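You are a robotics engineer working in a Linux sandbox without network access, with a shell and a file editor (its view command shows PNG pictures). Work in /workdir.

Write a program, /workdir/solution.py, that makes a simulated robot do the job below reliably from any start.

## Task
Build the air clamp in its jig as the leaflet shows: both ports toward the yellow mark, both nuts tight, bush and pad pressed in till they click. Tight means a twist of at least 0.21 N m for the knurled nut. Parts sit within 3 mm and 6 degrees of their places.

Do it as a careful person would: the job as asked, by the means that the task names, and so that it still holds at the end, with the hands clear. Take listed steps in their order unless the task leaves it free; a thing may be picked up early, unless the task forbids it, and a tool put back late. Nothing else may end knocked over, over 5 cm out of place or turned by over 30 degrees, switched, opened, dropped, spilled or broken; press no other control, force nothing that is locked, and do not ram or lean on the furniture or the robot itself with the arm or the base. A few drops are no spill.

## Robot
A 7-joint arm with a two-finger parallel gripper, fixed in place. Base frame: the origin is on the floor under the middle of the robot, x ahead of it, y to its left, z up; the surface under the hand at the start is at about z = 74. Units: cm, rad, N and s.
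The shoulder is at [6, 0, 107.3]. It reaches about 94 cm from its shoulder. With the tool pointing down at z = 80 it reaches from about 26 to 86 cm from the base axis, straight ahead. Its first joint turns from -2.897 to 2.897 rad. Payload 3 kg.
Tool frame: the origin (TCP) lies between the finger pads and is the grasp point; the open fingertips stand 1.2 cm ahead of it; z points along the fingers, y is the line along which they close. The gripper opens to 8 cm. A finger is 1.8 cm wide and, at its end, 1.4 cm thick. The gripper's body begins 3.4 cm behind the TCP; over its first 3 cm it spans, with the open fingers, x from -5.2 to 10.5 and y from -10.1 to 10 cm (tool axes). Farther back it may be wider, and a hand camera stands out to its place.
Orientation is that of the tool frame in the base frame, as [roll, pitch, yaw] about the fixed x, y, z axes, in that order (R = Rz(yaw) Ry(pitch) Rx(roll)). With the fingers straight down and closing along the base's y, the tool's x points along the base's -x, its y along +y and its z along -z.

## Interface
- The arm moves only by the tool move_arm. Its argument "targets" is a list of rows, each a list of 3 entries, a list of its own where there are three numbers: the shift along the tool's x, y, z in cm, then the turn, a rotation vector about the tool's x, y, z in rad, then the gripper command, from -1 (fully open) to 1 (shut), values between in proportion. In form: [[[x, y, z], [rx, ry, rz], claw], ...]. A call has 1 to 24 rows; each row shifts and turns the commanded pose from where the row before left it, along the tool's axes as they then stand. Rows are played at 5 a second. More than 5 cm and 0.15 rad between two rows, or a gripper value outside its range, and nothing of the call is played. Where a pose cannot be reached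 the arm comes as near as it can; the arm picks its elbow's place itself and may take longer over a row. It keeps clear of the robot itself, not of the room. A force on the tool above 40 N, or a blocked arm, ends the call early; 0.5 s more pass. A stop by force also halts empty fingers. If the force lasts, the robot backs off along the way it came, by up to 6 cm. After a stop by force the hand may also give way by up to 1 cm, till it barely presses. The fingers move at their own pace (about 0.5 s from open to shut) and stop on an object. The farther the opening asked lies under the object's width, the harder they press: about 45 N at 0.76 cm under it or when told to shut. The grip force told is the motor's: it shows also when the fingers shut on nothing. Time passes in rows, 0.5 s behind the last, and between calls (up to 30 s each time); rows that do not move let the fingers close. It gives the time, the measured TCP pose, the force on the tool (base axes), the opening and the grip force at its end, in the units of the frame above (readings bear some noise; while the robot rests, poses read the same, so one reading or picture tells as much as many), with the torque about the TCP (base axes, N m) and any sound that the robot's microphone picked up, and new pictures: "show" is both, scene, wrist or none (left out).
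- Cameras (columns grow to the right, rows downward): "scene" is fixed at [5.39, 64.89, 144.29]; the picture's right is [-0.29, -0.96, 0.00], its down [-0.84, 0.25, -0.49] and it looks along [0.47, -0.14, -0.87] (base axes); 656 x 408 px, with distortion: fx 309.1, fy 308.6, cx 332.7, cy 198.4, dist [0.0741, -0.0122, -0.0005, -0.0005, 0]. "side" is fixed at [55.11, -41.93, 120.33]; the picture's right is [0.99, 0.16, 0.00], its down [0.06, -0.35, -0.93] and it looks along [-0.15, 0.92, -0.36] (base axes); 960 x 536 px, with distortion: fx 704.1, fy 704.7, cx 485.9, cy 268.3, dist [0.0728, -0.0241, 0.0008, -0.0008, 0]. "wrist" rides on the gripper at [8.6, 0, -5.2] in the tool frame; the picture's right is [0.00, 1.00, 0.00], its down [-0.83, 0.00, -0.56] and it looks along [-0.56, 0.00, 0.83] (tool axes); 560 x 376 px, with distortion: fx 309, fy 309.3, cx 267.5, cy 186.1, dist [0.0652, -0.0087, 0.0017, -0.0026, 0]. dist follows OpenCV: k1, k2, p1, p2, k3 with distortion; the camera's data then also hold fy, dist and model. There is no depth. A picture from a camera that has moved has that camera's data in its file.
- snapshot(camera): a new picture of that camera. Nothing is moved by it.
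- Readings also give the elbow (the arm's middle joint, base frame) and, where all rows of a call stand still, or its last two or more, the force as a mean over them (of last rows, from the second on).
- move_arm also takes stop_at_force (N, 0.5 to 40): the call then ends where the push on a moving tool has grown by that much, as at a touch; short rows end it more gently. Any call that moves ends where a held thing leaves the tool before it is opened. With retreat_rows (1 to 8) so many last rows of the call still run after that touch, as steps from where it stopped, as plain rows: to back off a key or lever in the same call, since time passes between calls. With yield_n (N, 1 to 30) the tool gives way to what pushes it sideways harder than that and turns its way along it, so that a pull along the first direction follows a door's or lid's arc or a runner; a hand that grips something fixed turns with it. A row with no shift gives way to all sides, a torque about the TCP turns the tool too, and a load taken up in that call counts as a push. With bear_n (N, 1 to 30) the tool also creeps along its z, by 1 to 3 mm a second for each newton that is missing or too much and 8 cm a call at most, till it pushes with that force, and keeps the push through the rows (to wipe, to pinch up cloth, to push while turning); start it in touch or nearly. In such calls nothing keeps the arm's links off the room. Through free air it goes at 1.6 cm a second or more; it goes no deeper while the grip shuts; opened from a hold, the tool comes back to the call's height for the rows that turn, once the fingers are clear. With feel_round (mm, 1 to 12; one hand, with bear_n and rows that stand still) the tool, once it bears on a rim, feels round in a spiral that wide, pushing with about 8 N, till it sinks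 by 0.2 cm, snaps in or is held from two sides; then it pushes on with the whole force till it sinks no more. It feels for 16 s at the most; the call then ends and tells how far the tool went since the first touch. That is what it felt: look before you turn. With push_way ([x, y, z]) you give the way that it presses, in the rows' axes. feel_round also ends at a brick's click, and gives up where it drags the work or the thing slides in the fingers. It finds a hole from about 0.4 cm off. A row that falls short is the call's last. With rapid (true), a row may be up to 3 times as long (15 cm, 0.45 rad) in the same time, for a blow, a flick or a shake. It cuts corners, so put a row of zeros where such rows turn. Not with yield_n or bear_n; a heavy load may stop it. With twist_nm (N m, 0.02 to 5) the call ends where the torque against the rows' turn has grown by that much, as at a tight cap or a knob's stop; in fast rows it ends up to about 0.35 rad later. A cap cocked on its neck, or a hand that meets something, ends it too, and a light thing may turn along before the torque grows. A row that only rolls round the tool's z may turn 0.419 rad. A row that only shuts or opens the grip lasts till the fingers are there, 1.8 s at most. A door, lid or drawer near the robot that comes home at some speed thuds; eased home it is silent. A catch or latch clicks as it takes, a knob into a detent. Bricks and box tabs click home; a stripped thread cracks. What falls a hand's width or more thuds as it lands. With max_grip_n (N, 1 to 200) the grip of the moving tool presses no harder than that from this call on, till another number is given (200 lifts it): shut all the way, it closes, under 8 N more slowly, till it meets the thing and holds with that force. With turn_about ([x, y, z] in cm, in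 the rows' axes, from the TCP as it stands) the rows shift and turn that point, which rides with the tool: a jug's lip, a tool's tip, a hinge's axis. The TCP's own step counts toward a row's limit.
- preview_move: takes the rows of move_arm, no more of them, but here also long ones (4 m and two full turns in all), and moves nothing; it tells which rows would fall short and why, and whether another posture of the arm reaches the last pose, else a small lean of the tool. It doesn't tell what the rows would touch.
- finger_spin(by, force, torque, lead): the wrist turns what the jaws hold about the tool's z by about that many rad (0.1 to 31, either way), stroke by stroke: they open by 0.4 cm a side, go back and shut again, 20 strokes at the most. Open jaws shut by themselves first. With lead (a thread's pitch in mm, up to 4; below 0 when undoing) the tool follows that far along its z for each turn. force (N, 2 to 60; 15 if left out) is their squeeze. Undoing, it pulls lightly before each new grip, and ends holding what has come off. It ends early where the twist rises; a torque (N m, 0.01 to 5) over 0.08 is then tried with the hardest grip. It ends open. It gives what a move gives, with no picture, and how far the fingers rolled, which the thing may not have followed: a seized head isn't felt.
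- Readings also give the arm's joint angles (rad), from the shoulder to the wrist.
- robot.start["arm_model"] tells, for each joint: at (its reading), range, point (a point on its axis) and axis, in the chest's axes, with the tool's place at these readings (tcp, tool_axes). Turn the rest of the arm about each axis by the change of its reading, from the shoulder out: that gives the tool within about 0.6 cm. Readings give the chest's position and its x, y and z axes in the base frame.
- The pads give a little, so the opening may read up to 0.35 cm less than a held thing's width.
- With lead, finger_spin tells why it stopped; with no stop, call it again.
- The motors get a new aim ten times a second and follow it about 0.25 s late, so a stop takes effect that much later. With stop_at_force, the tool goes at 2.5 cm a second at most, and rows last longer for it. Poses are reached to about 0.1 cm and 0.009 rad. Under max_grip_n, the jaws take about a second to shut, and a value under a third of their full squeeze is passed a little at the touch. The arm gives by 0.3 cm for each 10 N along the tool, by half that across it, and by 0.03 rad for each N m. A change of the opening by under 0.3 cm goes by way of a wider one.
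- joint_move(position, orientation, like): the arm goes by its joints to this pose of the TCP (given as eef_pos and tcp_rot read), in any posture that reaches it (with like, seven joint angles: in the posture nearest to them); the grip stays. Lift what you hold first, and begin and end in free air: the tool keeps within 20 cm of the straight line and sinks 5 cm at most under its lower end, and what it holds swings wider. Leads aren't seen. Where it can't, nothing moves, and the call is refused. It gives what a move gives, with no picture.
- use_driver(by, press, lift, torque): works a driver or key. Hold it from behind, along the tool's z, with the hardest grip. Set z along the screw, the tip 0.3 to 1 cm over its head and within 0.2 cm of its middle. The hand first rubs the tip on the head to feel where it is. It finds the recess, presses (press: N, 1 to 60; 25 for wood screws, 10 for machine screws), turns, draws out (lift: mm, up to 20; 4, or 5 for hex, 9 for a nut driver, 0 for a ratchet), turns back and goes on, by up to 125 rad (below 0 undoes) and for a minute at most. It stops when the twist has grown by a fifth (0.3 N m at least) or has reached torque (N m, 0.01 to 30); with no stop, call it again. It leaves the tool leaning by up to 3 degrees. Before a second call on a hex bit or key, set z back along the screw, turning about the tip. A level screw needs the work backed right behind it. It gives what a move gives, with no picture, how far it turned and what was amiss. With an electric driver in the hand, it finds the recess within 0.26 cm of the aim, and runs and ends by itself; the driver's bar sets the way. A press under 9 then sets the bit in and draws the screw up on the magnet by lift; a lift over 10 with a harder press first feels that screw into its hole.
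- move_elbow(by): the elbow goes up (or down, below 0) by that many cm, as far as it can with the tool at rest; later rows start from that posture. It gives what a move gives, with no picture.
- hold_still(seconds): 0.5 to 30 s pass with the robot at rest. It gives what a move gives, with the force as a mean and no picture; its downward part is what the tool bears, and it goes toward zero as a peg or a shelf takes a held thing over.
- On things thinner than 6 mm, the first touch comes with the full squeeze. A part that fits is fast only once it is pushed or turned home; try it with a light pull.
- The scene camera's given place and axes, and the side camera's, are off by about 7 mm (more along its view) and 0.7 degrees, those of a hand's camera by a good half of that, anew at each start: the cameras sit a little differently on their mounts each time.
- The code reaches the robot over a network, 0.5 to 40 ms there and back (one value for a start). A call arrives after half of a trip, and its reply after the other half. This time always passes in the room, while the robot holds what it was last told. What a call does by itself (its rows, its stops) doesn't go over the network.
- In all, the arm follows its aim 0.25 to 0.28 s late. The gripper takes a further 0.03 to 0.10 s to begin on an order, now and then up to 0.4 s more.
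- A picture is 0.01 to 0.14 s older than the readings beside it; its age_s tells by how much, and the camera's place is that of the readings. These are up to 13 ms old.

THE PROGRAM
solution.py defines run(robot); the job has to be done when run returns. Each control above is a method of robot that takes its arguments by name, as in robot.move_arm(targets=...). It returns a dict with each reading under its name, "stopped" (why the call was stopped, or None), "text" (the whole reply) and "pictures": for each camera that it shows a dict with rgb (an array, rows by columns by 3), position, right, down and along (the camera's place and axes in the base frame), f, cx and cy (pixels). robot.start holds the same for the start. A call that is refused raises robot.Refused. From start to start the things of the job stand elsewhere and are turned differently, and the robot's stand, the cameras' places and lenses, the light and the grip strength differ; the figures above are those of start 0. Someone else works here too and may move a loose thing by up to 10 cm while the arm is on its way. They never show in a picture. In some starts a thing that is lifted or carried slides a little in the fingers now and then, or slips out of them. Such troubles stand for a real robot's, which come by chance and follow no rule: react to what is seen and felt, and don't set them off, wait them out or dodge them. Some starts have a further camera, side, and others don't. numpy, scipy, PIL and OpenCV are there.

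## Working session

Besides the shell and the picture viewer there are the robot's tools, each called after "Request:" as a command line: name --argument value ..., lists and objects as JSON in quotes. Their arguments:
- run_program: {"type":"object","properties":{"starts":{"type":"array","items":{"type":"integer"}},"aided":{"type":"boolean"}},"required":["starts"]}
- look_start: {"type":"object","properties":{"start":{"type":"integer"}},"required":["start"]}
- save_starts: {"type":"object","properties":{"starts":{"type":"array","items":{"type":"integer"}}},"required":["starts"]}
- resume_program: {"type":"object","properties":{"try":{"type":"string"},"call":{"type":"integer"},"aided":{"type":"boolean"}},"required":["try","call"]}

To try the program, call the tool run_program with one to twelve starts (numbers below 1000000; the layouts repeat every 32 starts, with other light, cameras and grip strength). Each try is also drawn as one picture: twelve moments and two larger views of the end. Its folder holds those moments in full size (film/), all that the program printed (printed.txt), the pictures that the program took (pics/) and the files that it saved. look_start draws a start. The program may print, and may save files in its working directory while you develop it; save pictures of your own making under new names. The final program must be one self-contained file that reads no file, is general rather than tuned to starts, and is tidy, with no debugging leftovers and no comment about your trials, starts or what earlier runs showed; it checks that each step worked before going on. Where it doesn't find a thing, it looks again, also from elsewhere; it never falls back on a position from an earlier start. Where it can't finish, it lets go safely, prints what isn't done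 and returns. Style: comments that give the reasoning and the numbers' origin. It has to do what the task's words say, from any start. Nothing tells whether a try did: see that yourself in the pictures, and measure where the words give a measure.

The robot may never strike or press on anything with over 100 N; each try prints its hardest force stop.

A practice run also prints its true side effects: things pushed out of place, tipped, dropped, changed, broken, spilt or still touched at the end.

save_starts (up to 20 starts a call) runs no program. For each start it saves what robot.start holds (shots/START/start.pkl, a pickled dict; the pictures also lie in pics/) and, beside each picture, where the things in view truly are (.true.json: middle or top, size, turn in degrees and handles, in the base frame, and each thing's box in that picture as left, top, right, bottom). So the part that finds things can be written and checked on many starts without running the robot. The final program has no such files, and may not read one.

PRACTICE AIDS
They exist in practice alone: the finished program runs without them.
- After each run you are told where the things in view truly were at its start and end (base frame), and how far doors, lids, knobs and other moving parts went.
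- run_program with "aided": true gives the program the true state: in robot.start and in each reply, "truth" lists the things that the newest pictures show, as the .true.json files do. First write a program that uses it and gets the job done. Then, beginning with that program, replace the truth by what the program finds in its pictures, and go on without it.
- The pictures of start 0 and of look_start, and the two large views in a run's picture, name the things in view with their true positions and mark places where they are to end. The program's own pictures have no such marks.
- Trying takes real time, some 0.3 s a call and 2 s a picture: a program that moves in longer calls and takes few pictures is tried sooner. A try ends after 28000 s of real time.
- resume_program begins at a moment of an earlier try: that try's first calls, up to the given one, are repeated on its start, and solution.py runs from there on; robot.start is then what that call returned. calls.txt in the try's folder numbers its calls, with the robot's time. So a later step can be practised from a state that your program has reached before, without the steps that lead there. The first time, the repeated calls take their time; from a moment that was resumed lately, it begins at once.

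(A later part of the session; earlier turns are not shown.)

```bash
cd /workdir; cat src/a_geometry.py src/b_vision.py
```

```text
"""Builds the air clamp in its jig, in the leaflet's order.

Everything is located with the wrist camera, by fitting the parts' outlines to its pictures. The
camera's mounting error is first calibrated on the jig. Each part is looked at before it is
gripped, measured again in the fingers, lowered by feel and checked once it is let go.
Units: cm, rad, N. Part sizes were measured in calibrated close-ups of the parts.
"""
import re
from contextlib import suppress
from functools import cached_property, partial
from itertools import chain, islice, product

import cv2
import numpy as np
from scipy.spatial.transform import Rotation

UP = np.array([0.0, 0.0, 1.0])
BENCH_Z = 74.0                               # given; refined by the calibration
SHOULDER = np.array([6.0, 0.0, 107.3])       # given
TIP, PAD_HALF, PALM = 1.2, 0.9, 3.4          # given: fingertips ahead, half a finger, body behind


class Trouble(Exception):
    """The job cannot go on."""


class Mishap(Trouble):
    """A step went wrong in a way that a fresh look and another try may mend."""


# ------------------------------------------------------------------------------------ geometry

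def rotation(vector):
    return Rotation.from_rotvec(vector).as_matrix()


def turn_z(angle):
    c, s = np.cos(angle), np.sin(angle)
    return np.array([[c, -s, 0.0], [s, c, 0.0], [0.0, 0.0, 1.0]])


def wrap(angle):
    return (angle + np.pi) % (2 * np.pi) - np.pi


def polar(angle, radius=1.0):
    return np.array([radius * np.cos(angle), radius * np.sin(angle), 0.0])


def unit(vectors):
    return vectors / np.linalg.norm(vectors, axis=-1, keepdims=True)


def bearing(point):
    """Direction of a point as seen from the shoulder."""
    return np.arctan2(point[1] - SHOULDER[1], point[0] - SHOULDER[0])


def apart(a, b):
    """Horizontal distance."""
    return float(np.hypot(a[0] - b[0], a[1] - b[1]))


class Pose:
    """A rigid transform: place p and axes R (as columns)."""

    def __init__(self, p=(0.0, 0.0, 0.0), R=np.eye(3)):
        self.p, self.R = np.array(p, float), np.array(R, float)

    def __matmul__(self, other):
        return Pose(self.apply(other.p), self.R @ other.R)

    def inverse(self):
        return Pose(-self.p @ self.R, self.R.T)

    def apply(self, points):
        return np.asarray(points, float) @ self.R.T + self.p

    def local(self, points):
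        return (np.asarray(points, float) - self.p) @ self.R

    def shifted(self, by):
        return Pose(self.p + by, self.R)

    def nudged(self, twist):
        """Shifted by twist[:3] and turned about its own origin by twist[3:], in the outer axes."""
        return Pose(self.p + twist[:3], rotation(twist[3:]) @ self.R)

    def resembles(self, other):
        """Within 1.5 cm and 0.25 rad: too like it to fare any better."""
        turn = Rotation.from_matrix(self.R @ other.R.T).magnitude()
        return np.linalg.norm(self.p - other.p) < 1.5 and turn < 0.25

    @property
    def yaw(self):
        return np.arctan2(self.R[1, 0], self.R[0, 0])

    @property
    def tilt(self):
        return np.arccos(np.clip(self.R[2, 2], -1.0, 1.0))


def standing(x, y, z, yaw=0.0):
    return Pose((x, y, z), turn_z(yaw))


def tool_axes(heading, lean=0.0):
    """Fingers down with the camera looking toward `heading`; `lean` tips them that way too."""
    return turn_z(heading) @ rotation([0.0, -lean, 0.0]) @ np.diag([-1.0, 1.0, -1.0])


def heading_of(R):
    return np.arctan2(-R[0, 1], R[1, 1])


# -------------------------------------------------------------------------------------- shapes

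class Shape:
    """A rigid thing made of upright tubes and boxes, with the edges that a picture shows of it.

    tubes: (x, y, bore radius, radius, z0, z1, chamfer); boxes: (x0, x1, y0, y1, z0, z1).
    dark_boxes show their outline only; of blank_boxes no edge is used. marks are further lines.
    """

    def __init__(self, tubes=(), boxes=(), dark_boxes=(), blank_boxes=(), bores=(), marks=(),
                 spacing=0.25):
        self.tubes = np.array(tubes, float).reshape(-1, 7)
        self.boxes = np.array([*boxes, *dark_boxes, *blank_boxes], float).reshape(-1, 6)
        self.spacing = spacing
        curves = [self._line(a, b) for a, b in marks]
        curves += [self._circle(*bore) for bore in bores]
        self._rims = [(*self._circle(x, y, z, r), facing, end, chamfer)
                      for x, y, bore, radius, z0, z1, chamfer in self.tubes
                      for z, end in ((z0, -1), (z1, 1)) for r, facing in ((radius, 1), (bore, -1)) if r]
        for box in boxes:
            curves += [self._line(a, b) for a, b, _, _ in self._box_edges(box)]
        self._fixed = curves
        self._dark = [(self._line(a, b), a, n, m)
                      for box in dark_boxes for a, b, n, m in self._box_edges(box)]
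        corners = [(x + s * r, y + s * r, z) for x, y, _, r, z0, z1, _ in self.tubes
                   for s, z in ((-1, z0), (1, z1))]
        corners += [tuple(box[k::2]) for box in self.boxes for k in (0, 1)]
        corners += [end for mark in marks for end in mark]
        self.low, self.high = np.min(corners, axis=0), np.max(corners, axis=0)
        self.middle = (self.low + self.high) / 2
        self.reach = np.linalg.norm(self.high - self.low) / 2

    def _line(self, a, b):
        a, b = np.array(a, float), np.array(b, float)
        length = np.linalg.norm(b - a)
        count = max(2, int(length / (1.6 * self.spacing)))
        share = (np.arange(count)[:, None] + 1.0) / (count + 1)
        return a + share * (b - a), np.tile((b - a) / length, (count, 1))

    def _circle(self, x, y, z, radius):
        count = int(np.clip(2 * np.pi * radius / self.spacing, 14, 44))
        a = np.linspace(0, 2 * np.pi, count, endpoint=False)
        return (np.c_[x + radius * np.cos(a), y + radius * np.sin(a), np.full(count, z)],
                np.c_[-np.sin(a), np.cos(a), np.zeros(count)])

    @staticmethod
    def _box_edges(box):
        """Each edge of some length, with the normals of the two faces that meet in it."""
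        span, axes = np.reshape(box, (3, 2)).astype(float), np.eye(3)
        for k in range(3):
            if span[k, 1] - span[k, 0] < 0.95:
                continue
            i, j = (k + 1) % 3, (k + 2) % 3
            for u in (0, 1):
                for v in (0, 1):
                    base = axes[i] * span[i, u] + axes[j] * span[j, v]
                    yield (base + axes[k] * span[k, 0], base + axes[k] * span[k, 1],
                           axes[i] * (2 * u - 1), axes[j] * (2 * v - 1))

    def edges(self, eye):
        """Points and tangents of the edges that `eye` sees, all in the shape's own axes."""
        curves = list(self._fixed)
        curves += [line for line, a, n, m in self._dark if ((eye - a) @ n) * ((eye - a) @ m) < 0]
        for corner, tangents, facing, end, chamfer in self._rims:
            # A chamfered rim has two edges. It shows at the one that is its outline, else between them.
            wall = facing * np.cross(tangents, UP)
            to_wall, to_end = ((eye - corner) * wall).sum(1), (eye - corner)[:, 2] * end
            to_chamfer = to_wall + to_end
            share = np.where(to_chamfer * to_end < 0, 1.0, np.where(to_chamfer * to_wall < 0, 0.0, 0.5))[:, None]
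            shown = (to_wall > 0) | (to_end > 0)
            curves.append(((corner - chamfer * (share * wall + (1 - share) * end * UP))[shown], tangents[shown]))
        for x, y, _, radius, z0, z1, chamfer in self.tubes:
            distance = np.hypot(eye[0] - x, eye[1] - y)
            if z1 - z0 > 0.85 and distance > 1.5 * radius:
                toward, off = np.arctan2(eye[1] - y, eye[0] - x), np.arccos(radius / distance)
                for side in (-1, 1):
                    foot = np.array([x, y, 0.0]) + polar(toward + side * off, radius)
                    curves.append(self._line(foot + UP * (z0 + chamfer), foot + UP * (z1 - chamfer)))
        points, tangents = (np.vstack(c) for c in zip(*curves))
        shown = ~self.hides(points, eye, own=True)
        return points[shown], tangents[shown]

    @cached_property
    def spheres(self):
        """The surface as spheres (x, y, z, radius), for keeping the hand clear of it."""
        def spaced(a, b, step=0.6):
            return np.linspace(a, b, int((b - a) / step) + 2)

        found = []
        for x, y, _, radius, z0, z1, _ in self.tubes:
            if radius < 0.7:
                found += [(x, y, z, radius) for z in spaced(z0, z1 - radius / 2, 0.4)]
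            else:
                found += [(x + radius * np.cos(a), y + radius * np.sin(a), z, 0.0)
                          for a in spaced(0, 2 * np.pi, 0.6 / radius)[1:] for z in spaced(z0, z1, 1.0)]
                found.append((x, y, z1, 0.0))
        for x0, x1, y0, y1, z0, z1 in self.boxes:
            found += [(x, y, z1, 0.0) for x in spaced(x0, x1, 0.9) for y in spaced(y0, y1, 0.9)]
        return np.array(found)

    def laid(self, place, R):
        """The pose, turned by R, with its middle over `place` and its lowest point at that height."""
        return Pose([*(place - R @ self.middle)[:2], place[2] + self.depth(R)], R)

    def depth(self, R):
        """How far it reaches below its origin when it is turned by R."""
        corners = [rim[0] for rim in self._rims] + [list(product(*box.reshape(3, 2))) for box in self.boxes]
        return -(np.vstack(corners) @ R[2]).min()

    def hides(self, points, eye, own=False):
        """Which points have this shape between them and the eye.

        For its own edges the shape is taken a little thinner, for other things a little thicker,
        so that no edge is looked for right beside the outline of something in front.
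        """
        ray = eye - points
        ray = np.where(np.abs(ray) < 1e-9, 1e-9, ray)
        hidden = np.zeros(len(points), bool)
        for x, y, bore, radius, z0, z1, chamfer in self.tubes:
            grow = -(0.02 + chamfer) if own else 0.12
            ends = (np.array([[z0 - min(grow, 0)], [z1 + grow]]) - points[:, 2]) / ray[:, 2]
            t0, t1 = np.clip(ends.min(0), 0, 1), np.clip(ends.max(0), 0, 1)
            start, flat = points[:, :2] - (x, y), ray[:, :2]
            nearest = np.clip(-(start * flat).sum(1) / (flat * flat).sum(1), t0, t1)
            r = [np.hypot(*(start + t[:, None] * flat).T) for t in (nearest, t0, t1)]
            hit = (t1 > t0) & (r[0] < radius + grow)
            hidden |= hit & (np.maximum(r[1], r[2]) > bore - grow) if bore else hit
        for box in self.boxes:
            grow = -0.02 if own else 0.12
            a, b = (box[0::2] - grow - points) / ray, (box[1::2] + grow - points) / ray
            hidden |= np.maximum(np.minimum(a, b).max(1), 0) < np.minimum(np.maximum(a, b).min(1), 1)
        return hidden


def outline(x0, x1, y0, y1, z):
    corners = [(x0, y0, z), (x1, y0, z), (x1, y1, z), (x0, y1, z)]
    return [(corners[k], corners[k - 1]) for k in range(4)]


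def mirrored(x0, x1, *rest):
    return [(x0, x1, *rest), (-x1, -x0, *rest)]


# A part's origin is the middle of its underside. The ports, and the jig's yellow mark, lie at -y.
TIE = 4.4                                    # tie rods either side of the axis
PLATE = 1.0                                  # thickness of the jig's plate
SHAPES = {
    "jig": Shape(
        dark_boxes=mirrored(5.6, 6.6, -1.8, 1.8, PLATE, 1.7) + mirrored(2.8, 5.2, 2.6, 3.6, PLATE, 1.7)
        + mirrored(2.8, 5.2, -3.6, -2.6, PLATE, 1.7),
        blank_boxes=[(-9.15, 9.15, -5.75, 4.75, 0, PLATE)],
        marks=outline(-3.0, 3.0, -5.73, -4.2, PLATE) + outline(-9.14, 9.14, -5.74, 4.74, PLATE)),
    "rear block": Shape(
        boxes=[(-5.48, 5.48, -2.48, 2.48, 0, 1.97)], blank_boxes=[(-0.7, 0.7, -4.2, -2.5, 0.4, 1.8)],
        tubes=[(0, 0, 0, 1.95, 1.97, 2.55, 0.12), (0, 0, 0, 0.52, 2.55, 3.2, 0.1),
               (TIE, 0, 0, 0.38, 1.97, 13.2, 0.12), (-TIE, 0, 0, 0.38, 1.97, 13.2, 0.12)]),
    "front block": Shape(
        boxes=[(-5.48, 5.48, -2.48, 2.48, 0, 2.58)], blank_boxes=[(-0.7, 0.7, -4.2, -2.5, 0.8, 2.3)],
        bores=[(0, 0, 2.58, 1.01), (TIE, 0, 2.58, 0.56), (-TIE, 0, 2.58, 0.56)]),
    "ring": Shape(tubes=[(0, 0, 0.62, 1.5, 0, 0.8, 0.08)], spacing=0.2),
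    "barrel": Shape(tubes=[(0, 0, 2.06, 2.33, 0, 8.0, 0.05)]),
    "piston": Shape(tubes=[(0, 0, 0, 1.95, 0, 1.55, 0.08), (0, 0, 0, 0.58, 1.55, 12.6, 0.16)]),
    "spacer": Shape(tubes=[(0, 0, 0.61, 1.2, 0, 2.0, 0.04)], spacing=0.2),
    "bush": Shape(tubes=[(0, 0, 0, 0.9, 0, 1.4, 0.1), (0, 0, 0.61, 1.32, 1.4, 2.3, 0.08)],
                  bores=[(0, 0, 0, 0.61)], spacing=0.2),
    "washer": Shape(tubes=[(0, 0, 0.44, 1.15, 0, 0.4, 0.04)], spacing=0.15),
    "nut": Shape(tubes=[(0, 0, 0, 0.72, 0, 0.9, 0.1), (0, 0, 0.41, 1.48, 0.9, 1.8, 0.08)],
                 bores=[(0, 0, 0, 0.41)], spacing=0.2),
    "pad": Shape(tubes=[(0, 0, 0, 1.3, 0, 2.0, 0.14)], bores=[(0, 0, 0, 0.62)], spacing=0.2),
    "holder": Shape(
        dark_boxes=[(-4.18, 4.18, -1.78, 1.78, 0, 0.78)], blank_boxes=mirrored(1.75, 2.65, -0.45, 0.45, 0.78, 2.3),
        bores=[(2.2, 0, 2.33, 0.38), (-2.2, 0, 2.33, 0.38)]),
}
# The tilts at which a round part can come to rest: one for each side of its profile's convex hull.
FLAT, OVER = np.pi / 2, np.pi
RESTS = {"ring": (0, FLAT), "barrel": (0, FLAT), "piston": (0, 1.69), "spacer": (0, FLAT), "washer": (0, FLAT),
         "bush": (0, 1.28, FLAT, OVER), "nut": (0, 0.7, FLAT, OVER), "pad": (0, FLAT, OVER)}
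ASKEW = 0.15                                 # from this tilt on a part counts as fallen
# The level faces that a dropped part may land on: half length, half width, height.
FACES = {"jig": (9.15, 5.25, PLATE), "rear block": (5.5, 2.5, 1.97), "front block": (5.5, 2.5, 2.58),
         "barrel": (2.9, 2.9, 8.0), "holder": (4.2, 1.8, 0.78)}


def finger_boxes(opening):
    """Both fingers in the tool's axes: the given tip, and the thicker shank behind it."""
    w = opening / 2
    boxes = [(-PAD_HALF, PAD_HALF, w, w + 1.45, -0.7, TIP), (-1.05, 1.05, w + 0.1, w + 2.0, -1.6, -0.7),
             (-1.05, 1.05, w + 0.1, w + 2.65, -PALM, -1.6)]
    return boxes + [(x0, x1, -y1, -y0, z0, z1) for x0, x1, y0, y1, z0, z1 in boxes]


class Part:
    """A thing of the job. Its pose is in the base frame, or in the tool's while it is held."""

    def __init__(self, kind, pose, peg=None):
        self.kind, self.shape, self.pose = kind, SHAPES[kind], pose
        self.held = False
        self.fitted = False                  # built into the clamp
        self.lodged = False                  # lying where no grip gets at it
        self.peg = peg                       # for a washer on the holder: its place along it

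    def world(self, tool):
        return tool @ self.pose if self.held else self.pose

    @property
    def top(self):
        return self.pose.p[2] + self.shape.high[2]

    @property
    def floor(self):
        return self.pose.p[2] - self.shape.depth(self.pose.R)

    @property
    def middle(self):
        return self.pose.apply(self.shape.middle)
< truncated lines 331-540 >
...        if match.count < 6:
                    continue
                block = np.zeros((match.count, len(spread)))
                # A held part moves along its own axes and turns about the TCP; any other in the base's axes.
                frame = (part.world(view.tool).R, view.tool.p) if part.held else (np.eye(3), part.pose.p)
                block[:, 6 * k:6 * k + 6] = match.jacobian(*frame)
                block[:, -6:] = -match.jacobian(view.tool.R, view.camera.p)
                blocks.append(block[:, free])
                offsets.append(match.offset)
                weights.append(match.weight)
        if not blocks:
            return
        J, offset, weight = np.vstack(blocks), np.concatenate(offsets), np.concatenate(weights)
        # Neighbouring edge points share their errors, so each counts as if it were 1.5 px unsure.
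        prior, step = (1.5 / spread[free]) ** 2, np.zeros(len(free))
        for scale in (radius + 2 * search, radius + search / 2, radius / 2, radius / 3, radius / 3):
            w = weight / (1 + ((offset - J @ step) / scale) ** 2) ** 2
            step = np.linalg.solve(J.T @ (J * w[:, None]) + np.diag(prior),
                                   J.T @ (w * offset) - prior * moved[free])
        twists = np.zeros(len(spread))
        twists[free] = step
        moved, search = moved + twists, 0
        for k, part in enumerate(parts):
            twist = twists[6 * k:6 * k + 6]
            if part.held:
                part.pose = Pose().nudged((twist.reshape(2, 3) @ part.pose.R.T).ravel()) @ part.pose
            else:
                part.pose = part.pose.nudged(twist)
        views[0].mount.pose = views[0].mount.pose.nudged(twists[-6:])


def tally(part, views, others=()):
    """Outline points that the pictures bear out, those looked for, and the share of it that is in view."""
    hits = count = seen = 0
    for view in views:
        # One pixel may be off, or at close range the 0.7 mm that the outlines are good to.
        slack = np.clip(0.07 * view.focal[0] / np.linalg.norm(part.world(view.tool).p - view.camera.p), 1.0, 2.0)
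        match = Match(part, view, others, slack + 1.0)
        if match.count:
            hits += (match.found & (np.abs(match.offset) < slack)).sum()
            count += match.count
            seen = max(seen, match.share)
    return hits, count, seen


def support(part, views, others=()):
    """Share of the part's visible outline that the pictures bear out, and how much of it is in view."""
    hits, count, seen = tally(part, views, others)
    return hits / max(count, 1), seen


class Plan:
    """A square grid on the bench."""

    def __init__(self, middle, half, cell):
        self.cell, self.corner, self.size = cell, np.array(middle[:2], float) - half, int(2 * half / cell)
        self.xy = self.corner + cell * np.stack(np.meshgrid(*[np.arange(self.size)] * 2), -1)

    def cells(self, points):
        """Rows and columns of the points; those outside go to the border."""
        index = np.clip(np.rint((points[..., :2] - self.corner) / self.cell), 0, self.size - 1).astype(int)
        return index[..., 1], index[..., 0]

    def at(self, z, stride=1):
        xy = self.xy[::stride, ::stride]
        return np.dstack([xy, np.full(xy.shape[:2], z)])

    def peaks(self, votes, views, z, blur):
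        """The places with the most votes for each view that shows them, best first: (votes, x, y)."""
        cover = 0.7 + sum(view.inside(view.project(self.at(z, 8)), 0).astype(np.float32) for view in views)
        votes[[0, -1]] = votes[:, [0, -1]] = 0
        score = cv2.GaussianBlur(votes, (0, 0), blur / self.cell) / cv2.resize(cover, votes.shape)
        rows, columns = np.nonzero((score > 0) & (score == cv2.dilate(score, np.ones((9, 9), np.uint8))))
        return sorted(zip(score[rows, columns], *self.xy[rows, columns].T), reverse=True)


def colours(image):
    """Masks of the job's colours in a white-balanced picture, by ratios that shading leaves alone."""
    r, g, b = np.moveaxis(image + 0.02, -1, 0)
    return {
        "blue": (b > 1.45 * r) & (b > 1.08 * g),
        "red": (r > 2.1 * g) & (g < 1.45 * b),
        "orange": (r > 1.45 * g) & (g > 1.45 * b),
        "yellow": (r < 1.45 * g) & (r > 0.95 * g) & (g > 1.28 * b),
        "black": np.maximum(np.maximum(r, g), b) < 0.36,
    }


def find_jig(view, bench_z):
    """The jig, if this view shows it: a yellow strip of the mark's size with the fences beside it."""
    best, best_score = None, 0.5
    for middle, length, width, angle in view.patches("yellow", bench_z + PLATE, 5):
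        if not (4.5 < length < 7.5 and 0.9 < width < 2.6):
            continue
        for yaw in (angle + side + off for side in (0, np.pi) for off in (-0.07, 0, 0.07)):
            jig = Part("jig", standing(*(middle + polar(yaw + np.pi / 2, 4.96)[:2]), bench_z, yaw))
            fit([jig], [view], freedom=(1, 1, 0.7, 0, 0, 0.2), radii=(4, 4, 3, 2, 1.5))
            score, seen = support(jig, [view])
            if score > best_score and seen > 0.6:
                best, best_score = jig, score
    return best


def rim_candidates(kind, views, plan, bench_z, count):
    """Places where the views agree on circles like this part's level rims (a Hough vote)."""
    _, _, bore, radius, _, top, chamfer = SHAPES[kind].tubes[0 if kind == "piston" else -1]
    rims = [radius - chamfer / 2] + [bore + chamfer / 2] * bool(bore)
    votes = np.zeros((plan.size, plan.size), np.float32)
    for view in views:
        places, normals, lengths = view.edges_on(bench_z + top)
        for r in rims:
            for side in (-1, 1):
                np.add.at(votes, plan.cells(places + side * r * normals), lengths / r)
    return [Part(kind, standing(x, y, bench_z)) for _, x, y in plan.peaks(votes, views, bench_z + top, 0.16)[:count]]


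def patch_candidates(kind, views, bench_z):
    """Patches of the colour and about the size of a block or of the washers' holder."""
    x0, x1, y0, y1, _, top = SHAPES[kind].boxes[0]
    tried = []
    for view in views:
        for gap in (3, 11):                          # the wider one bridges a tie rod in front
            for middle, length, width, angle in view.patches(TINT[kind], bench_z + top, gap):
                sized = -0.9 < length - (x1 - x0) < 2.5 and -0.9 < width - (y1 - y0) < 2.5
                if sized and all(apart(middle, other) > 0.5 for other in tried):
                    tried.append(middle)
                    yield Part(kind, standing(*middle, bench_z, angle))


TINT = {"rear block": "blue", "front block": "blue", "holder": "black", "ring": "orange", "pad": "red",
        "washer": "black", "nut": "yellow", "bush": "yellow", "spacer": None, "barrel": None, "piston": None}


def top_colours(part, views, others=()):
    """White-balanced colours of the part's top face, from all views that show it."""
    if len(part.shape.boxes):
        x0, x1, y0, y1, _, z = part.shape.boxes[0]
        spots = np.array([(x * x1, y * y1, z) for x in (-0.85, -0.55, 0.55, 0.85) for y in (-0.75, 0.75)])
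    else:
        _, _, bore, radius, _, z, _ = part.shape.tubes[0 if part.kind == "piston" else -1]
        spots = np.array([polar(a, (max(bore, 0.5) + radius) / 2) + UP * z for a in np.arange(12) * np.pi / 6])
    found = [np.zeros((0, 3))]
    for view in views:
        points = part.world(view.tool).apply(spots)
        shown = view.clear(points, view.screens(part, others))
        if shown.any():
            found.append(view.sample(view.project(points[shown])))
    return np.vstack(found)


def tinted(part, views, others=()):
    """Whether the part has its kind's colour; glare may whiten metal in some of the views."""
    spots = top_colours(part, views, others)
    if not len(spots):
        return False
    shares = {name: mask.mean() for name, mask in colours(spots).items()}
    if TINT[part.kind]:
        return shares[TINT[part.kind]] > 0.3
    return sum(shares.values()) < 0.25


def find_port(block, views, others):
    """Turns the block's pose round if the port's blue collar shows more at its +y than at its -y."""
    middle = block.shape.boxes[0, 5] / 2 + 0.1
    collar = np.array([[(0.55 * np.cos(a), y, middle + 0.55 * np.sin(a)) for y in np.linspace(3.85, 4.3, 5)]
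                       for a in np.linspace(0.6, np.pi - 0.6, 7)])
    evidence = 0.0
    for side in (-1, 1):
        levels = []
        for view in views:
            pose, eye = block.world(view.tool), view.camera.p
            points = pose.apply(collar * (1, side, 1))
            # Where the block lies before or behind the spot, its own blue would be taken for a collar.
            beyond = pose.local(points[:, 0] + 0.2 * (points[:, 0] - eye))
            body = Shape(blank_boxes=block.shape.boxes[:1] + (-0.2, 0.2) * 3)
            shown = view.clear(points[:, 2], view.screens(block, others))
            shown &= ~body.hides(beyond, pose.local(eye))
            if shown.sum() > 2:
                r, _, b = np.moveaxis(view.sample(view.project(points[shown])), -1, 0)
                levels.append(((b - r) / (b + r + 0.1)).max(1).mean())
        evidence -= side * (np.median(levels) - 0.06 if levels else 0.0)
    if evidence < 0:
        block.pose = block.pose @ standing(0, 0, 0, np.pi)


def find_parts(kinds, views, plan, bench_z, known, least=0.55):
    """One part for each entry of `kinds`, as far as the views show them; best borne out first."""
    scored = []
    for kind in set(kinds):
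        if len(SHAPES[kind].boxes):
            candidates = patch_candidates(kind, views, bench_z)
        else:
            candidates = rim_candidates(kind, views, plan, bench_z, 8)
        for part in candidates:
            near = [view for view in views if view.inside(view.project(part.pose.p), -20)]
            if any(overlap(part, other) for other in known) or not tinted(part, near, known):
                continue
            fit([part], near, known, search=8 if len(part.shape.boxes) else 0)
            score, seen = support(part, near, known)
            if score > least and seen > 0.6 and tinted(part, near, known):
                scored.append((score, part))
    found, wanted = [], list(kinds)
    for _, part in sorted(scored, key=lambda entry: -entry[0]):
        if part.kind in wanted and not any(overlap(part, other) for other in [*known, *found]):
            wanted.remove(part.kind)
            found.append(part)
            if part.kind.endswith("block"):
                find_port(part, views, [*known, *found])
    return found


def overlap(a, b):
    """Whether either part's middle lies within the other's footprint."""
    def within(part, point):
        return (np.abs(part.pose.local(point) - part.shape.middle) < (part.shape.high - part.shape.low) / 2)[:2].all()
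    return not (a.held or b.held) and (within(a, b.pose.p) or within(b, a.pose.p))


def stray_places(kind, views, plan, floors, known):
    """Places on the level floors where edges gather that no known part explains, the likeliest first."""
    shape, found = SHAPES[kind], []
    if TINT[kind] not in (None, "black"):            # a bright colour stands out in front of anything else
        known = [other for other in known if TINT.get(other.kind) == TINT[kind]]
    for floor, allowed in floors:
        z = floor + min(shape.high[0], shape.high[2])            # about the height of its outline, however it lies
        votes = np.zeros((plan.size, plan.size), np.float32)
        for view in views:
            pixels, _, weights = view.edge_pixels
            if TINT[kind]:
                tint = cv2.dilate(colours(view.image)[TINT[kind]].astype(np.uint8), np.ones((5, 5), np.uint8))
                weights = weights * tint[pixels[:, 1].astype(int), pixels[:, 0].astype(int)]
            points = view.onto(pixels, z)
            stray = view.clear(view.onto(pixels, floor + 0.15), known) & allowed(points)
            lengths = weights * np.linalg.norm(points - view.camera.p, axis=1)
            np.add.at(votes, plan.cells(points[stray]), lengths[stray])
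        found += [(*peak, floor) for peak in plan.peaks(votes, views, z, 0.5 * shape.reach)[:9]]
    return [np.array(peak[1:]) for peak in sorted(found, reverse=True)]


def resting(kind, place, tilt, azimuth):
    return Part(kind, SHAPES[kind].laid(place, turn_z(azimuth) @ rotation([0.0, tilt, 0.0])))


def tilted_guesses(kind, places, tilts):
    """The part at each place and tilt; turned in steps that move its ends by about 8 mm."""
    count = int(8 * SHAPES[kind].reach)
    return [resting(kind, place, tilt, 2 * np.pi * k / count)
            for place in places for tilt in tilts for k in range(1 if tilt in (0, OVER) else count)]


def best_guess(guesses, views, known, freedom):
    """Fits the guesses; returns the best and the share of its outline that the close views bear out.

    Points borne out count for it and the others against it: by their share alone, a guess that
    leaves out a bore which is plain to see would do as well as the right one.
    """
    def merit(part):
        hits, count, seen = tally(part, views, known)
        return 2 * hits - count if seen > 0.55 else -np.inf

    for part in guesses:
        fit([part], views, known, (2, 2, 0, 0, 0, 0.3), search=int(6 + 3 * part.shape.reach), radii=(4, 3))
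    guesses = sorted(guesses, key=merit)[-8:]
    for part in guesses * 2:
        fit([part], views, known, freedom, search=3)
    best = max((part for part in guesses if merit(part) > 0 and tinted(part, views, known)), key=merit, default=None)
    return best, support(best, views, known)[0] if best else 0.0


def recognise_block(guess, views, known):
    """The block near a guess, if it lies about the right way up on whatever it has landed on."""
    tilts = [(0, 0, 0), (0.35, 0, 0), (-0.35, 0, 0), (0, 0.2, 0), (0, -0.2, 0)]
    guesses = [Part(guess.kind, patch.pose @ Pose(R=rotation(tilt))) for rise in (0.5, 1.7)
               for patch in patch_candidates(guess.kind, views, guess.pose.p[2] + rise)
               for tilt in tilts if apart(patch.pose.p, guess.pose.p) < 6.0]
    block, score = best_guess(guesses, views, known, PROPPED)
    if score < 0.6:
        return None
    find_port(block, views, known)
    return block


def recognise(guess, places, views, known):
    """The round part near a guess or at one of the places: at rest on its floor, or else propped on something."""
    kind = guess.kind
    part, score = best_guess([guess] + tilted_guesses(kind, places, RESTS[kind]), views, known, ON_BENCH)
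    if score < 0.8:
        tilts = np.arange(0.5, max(RESTS[kind]), 0.55)
        guesses = tilted_guesses(kind, places, tilts) + ([Part(kind, part.pose)] if part else [])
        propped, better = best_guess(guesses, views, known, PROPPED)
        if better > max(score + 0.1, 0.65):          # with more freedom it has to fit plainly better
            return propped
    return part if score > 0.55 else None
```

```bash
cd /workdir; sed -n 325,339p src/a_geometry.py; sed -n 1,205p src/b_vision.py
```

```text
    def floor(self):
        return self.pose.p[2] - self.shape.depth(self.pose.R)

    @property
    def middle(self):
        return self.pose.apply(self.shape.middle)

    @property
    def azimuth(self):
        """The way that its axis points when it lies."""
        return np.arctan2(self.pose.R[1, 2], self.pose.R[0, 2])

    def spheres(self, pose=None):
        spheres = self.shape.spheres
        return np.c_[(pose or self.pose).apply(spheres[:, :3]), spheres[:, 3]]


# -------------------------------------------------------------------------------------- vision

FAINT_EDGE = 0.035        # contrast per pixel (bench = 1) that stands clear of grain and soft shadows
CLEAR_EDGE = 0.12         # from this contrast on an edge counts in full


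class Mount:
    """Where the wrist camera sits on the tool; shared by all views, so calibrating updates them."""

    def __init__(self, reading):
        picture = reading["pictures"]["wrist"]
        axes = np.c_[picture["right"], picture["down"], picture["along"]]
        camera = Pose(picture["position"], Rotation.from_matrix(axes).as_matrix())
        self.pose = tool_pose(reading).inverse() @ camera


def tool_pose(reading):
    return Pose(reading["eef_pos"], Rotation.from_euler("xyz", reading["tcp_rot"]).as_matrix())


class View:
    """One wrist picture with the tool's pose at that moment."""

    def __init__(self, reading, mount, held=None):
        picture = reading["pictures"]["wrist"]
        self.mount, self.tool = mount, tool_pose(reading)
        self.carried = [Part(held.kind, held.world(self.tool))] if held else []
        self.fingers = Shape(blank_boxes=finger_boxes(reading["opening"]))
        self.focal = np.array([picture["f"], picture["fy"]])
        self.centre = np.array([picture["cx"], picture["cy"]])
        self.distortion = picture["dist"]
        image = cv2.GaussianBlur(picture["rgb"].astype(np.float32), (0, 0), 0.6)
        # Most of the brighter pixels show the grey bench: they set white balance and exposure.
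        sample = image[::4, ::4].reshape(-1, 3)
        level = sample.sum(1)
        bench = np.median(sample[level >= np.percentile(level, 55)], axis=0)
        self.image = image / bench.astype(np.float32)
        self.size = np.array(image.shape[1::-1])
        # The colour structure tensor: squared contrast per pixel across any direction.
        gx, gy = (cv2.Sobel(self.image, -1, *order) / 8 for order in ((1, 0), (0, 1)))
        self.tensor = np.dstack([(gx * gx).sum(2), (gx * gy).sum(2), (gy * gy).sum(2)])

    @property
    def camera(self):
        return self.tool @ self.mount.pose

    def project(self, points):
        """Pixels of base-frame points; what lies behind or far beside the camera goes off-picture."""
        q = self.camera.local(points)
        depth = np.maximum(q[..., 2], 1e-3)
        x, y = np.clip(q[..., 0] / depth, -1.6, 1.6), np.clip(q[..., 1] / depth, -1.6, 1.6)
        k1, k2, p1, p2, _ = self.distortion
        r2 = x * x + y * y
        radial = 1 + k1 * r2 + k2 * r2 * r2
        bent = np.stack([x * radial + 2 * p1 * x * y + p2 * (r2 + 2 * x * x),
                         y * radial + 2 * p2 * x * y + p1 * (r2 + 2 * y * y)], -1)
        return bent * self.focal + self.centre

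    def onto(self, pixels, z):
        """Where the rays through these pixels meet the level plane at height z."""
        camera = self.camera
        ideal = cv2.undistortPoints(((pixels - self.centre) / self.focal)[:, None], np.eye(3),
                                    np.array(self.distortion))[:, 0]
        rays = np.c_[ideal, np.ones(len(ideal))] @ camera.R.T
        return camera.p + rays * ((z - camera.p[2]) / np.minimum(rays[:, 2], -0.05))[:, None]

    @cached_property
    def edge_pixels(self):
        """The picture's edges: pixels, directions along them and weights."""
        xx, xy, yy = np.moveaxis(self.tensor, -1, 0)
        angle = 0.5 * np.arctan2(2 * xy, xx - yy)
        contrast = np.sqrt((xx + yy + np.hypot(xx - yy, 2 * xy)) / 2)
        dx, dy = ((1000 * contrast * f(angle)).astype(np.int16) for f in (np.cos, np.sin))
        v, u = np.nonzero(cv2.Canny(dx, dy, 1000 * FAINT_EDGE, 1500 * FAINT_EDGE, L2gradient=True))
        along = np.c_[-np.sin(angle[v, u]), np.cos(angle[v, u])]
        return np.c_[u, v].astype(float), along, np.minimum(contrast[v, u] / CLEAR_EDGE, 1.0)

    def edges_on(self, z):
        """The edges as if they lay at height z: places, unit normals and weighted lengths."""
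        pixels, along, weight = self.edge_pixels
        places = self.onto(pixels, z)[:, :2]
        steps = self.onto(pixels + along, z)[:, :2] - places
        length = np.linalg.norm(steps, axis=1)
        near = length < 0.35                         # farther off, a pixel is too coarse to tell
        return places[near], (steps[:, ::-1] * (-1, 1) / length[:, None])[near], (weight * length)[near]

    def patches(self, colour, z, gap):
        """Middle, length, width and direction of each patch of a colour, laid at height z."""
        kernel = cv2.getStructuringElement(cv2.MORPH_ELLIPSE, (gap, gap))
        mask = cv2.morphologyEx(colours(self.image)[colour].astype(np.uint8), cv2.MORPH_CLOSE, kernel)
        for contour in cv2.findContours(mask, cv2.RETR_EXTERNAL, cv2.CHAIN_APPROX_NONE)[0]:
            if len(contour) > 12:
                outline = self.onto(contour[:, 0].astype(float), z)[:, :2].astype(np.float32)
                middle, (a, b), angle = cv2.minAreaRect(outline)
                yield np.array(middle), max(a, b), min(a, b), np.radians(angle) + (a < b) * np.pi / 2

    def best_shift(self, pixels, normals, reach):
        """The shift, of up to `reach` pixels, that puts most of an outline on edges."""
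        steps = np.arange(-reach, reach + 1)
        shifts = np.stack(np.meshgrid(steps, steps), -1).reshape(-1, 2)
        at = np.clip(np.rint(pixels).astype(int) + shifts[:, None], 0, self.size - 1)
        nx, ny = normals.T
        across = (self.tensor[at[..., 1], at[..., 0]] * np.c_[nx * nx, 2 * nx * ny, ny * ny]).sum(2)
        merit = np.tanh(np.sqrt(np.abs(across)) / CLEAR_EDGE).mean(1)
        return shifts[np.argmax(merit - 0.04 * (shifts ** 2).sum(1) / reach ** 2)]

    def inside(self, pixels, margin=4):
        return ((pixels > margin) & (pixels < self.size - 1 - margin)).all(-1)

    def screens(self, part, others):
        """What may hide the part: the others, and whatever else the hand held at the time."""
        return [other for other in others if other is not part and not other.held] + self.carried * (not part.held)

    def clear(self, points, others=()):
        """Which points are in the picture and hidden neither by the fingers nor by other parts."""
        eye = self.camera.p
        shown = self.inside(self.project(points))
        if not shown.any():
            return shown
        shown &= ~self.fingers.hides(self.tool.local(points), self.tool.local(eye))
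        rays = points - eye
        rays /= np.linalg.norm(rays, axis=1)[:, None]
        for other in others:
            pose = other.world(self.tool)
            middle = pose.apply(other.shape.middle) - eye
            if (middle @ middle - (rays @ middle) ** 2).min() < (other.shape.reach + 0.3) ** 2:
                shown &= ~other.shape.hides(pose.local(points), pose.local(eye))
        return shown

    def sample(self, pixels, mode=cv2.INTER_LINEAR):
        grid = np.asarray(pixels, np.float32).reshape(len(pixels), -1, 2)
        values = cv2.remap(self.image, grid[..., 0], grid[..., 1], mode, borderMode=cv2.BORDER_REPLICATE)
        return values.reshape(*np.shape(pixels)[:-1], 3)

    def edge_offsets(self, pixels, normals, radius):
        """Distance along each normal to the likeliest edge within `radius` pixels, and its contrast."""
        step = 0.5
        t = np.arange(-radius - 1.0, radius + 1.01, step)
        line = pixels[:, None] + t[None, :, None] * normals[:, None]
        profile = self.sample(line, cv2.INTER_CUBIC)
        slope, t = np.linalg.norm(profile[:, 2:] - profile[:, :-2], axis=2), t[1:-1]
        peak = (slope[:, 1:-1] >= slope[:, :-2]) & (slope[:, 1:-1] > slope[:, 2:])
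        merit = np.sqrt(slope[:, 1:-1]) * peak * np.exp(-0.8 * (t[1:-1] / radius) ** 2)
        rows, k = np.arange(len(pixels)), merit.argmax(1) + 1
        a, b, c = slope[rows, k - 1], slope[rows, k], slope[rows, k + 1]
        offset = t[k] + step * np.clip(0.5 * (a - c) / (a - 2 * b + c - 1e-9), -1, 1)
        return offset, b * peak[rows, k - 1]


ON_BENCH = (1.0, 1.0, 0, 0, 0, 0.2)          # how free a fit is in x, y, z and the turns about them
PROPPED = (0.5, 0.5, 0.5, 0.3, 0.3, 0.3)


class Match:
    """A part's visible edge points in one view, and how far the picture's edges lie from them."""

    def __init__(self, part, view, others, radius, search=0):
        pose, camera = part.world(view.tool), view.camera
        points, tangents = part.shape.edges(pose.local(camera.p))
        points, tangents = pose.apply(points), tangents @ pose.R.T
        shown = view.clear(points, view.screens(part, others))
        self.share = shown.mean() if len(shown) else 0.0
        self.count = int(shown.sum())
        self.points = points[shown]
        if not self.count:
            return
        self.pixels = view.project(self.points)
        along = view.project(self.points + 0.01 * tangents[shown]) - self.pixels
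        normals = along[:, ::-1] * (-1, 1) / (np.linalg.norm(along, axis=1)[:, None] + 1e-12)
        shift = view.best_shift(self.pixels, normals, search) if search else np.zeros(2)
        self.offset, contrast = view.edge_offsets(self.pixels + shift, normals, radius)
        self.offset += normals @ shift
        self.found = contrast > FAINT_EDGE
        self.weight = self.found * np.minimum(contrast / CLEAR_EDGE, 1.0)
        # Pixels moved along the normal for each cm that a point moves in the base frame.
        q = camera.local(self.points)
        flat = normals * view.focal / q[:, 2:]
        self.gradient = np.c_[flat, -(flat * q[:, :2]).sum(1) / q[:, 2]] @ camera.R.T

    def jacobian(self, frame, origin):
        """Pixels per unit of a twist about `origin`, given in the axes `frame`."""
        return np.c_[self.gradient @ frame, np.cross(self.points - origin, self.gradient) @ frame]


def fit(parts, views, others=(), freedom=ON_BENCH, search=6, radii=(3, 3, 2, 1.5, 1.5), mount_freedom=None):
    """Moves the parts until their outlines lie on the pictures' edges (robust Gauss-Newton).

    `freedom` is the spread expected about the first guess; 0 holds that coordinate. In the first
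    round each outline is sought as a whole within `search` pixels, so that it cannot settle on a
    neighbouring edge. With `mount_freedom` the camera's mount is fitted along with the parts.
    """
    spread = np.concatenate([freedom] * len(parts) + [mount_freedom or (0,) * 6]).astype(float)
    free, moved = np.flatnonzero(spread), np.zeros(len(spread))
    for radius in radii:
        blocks, offsets, weights = [], [], []
        for k, part in enumerate(parts):
            for view in views:
                match = Match(part, view, others, radius, search)
                if match.count < 6:
                    continue
                block = np.zeros((match.count, len(spread)))
                # A held part moves along its own axes and turns about the TCP; any other in the base's axes.
                frame = (part.world(view.tool).R, view.tool.p) if part.held else (np.eye(3), part.pose.p)
```

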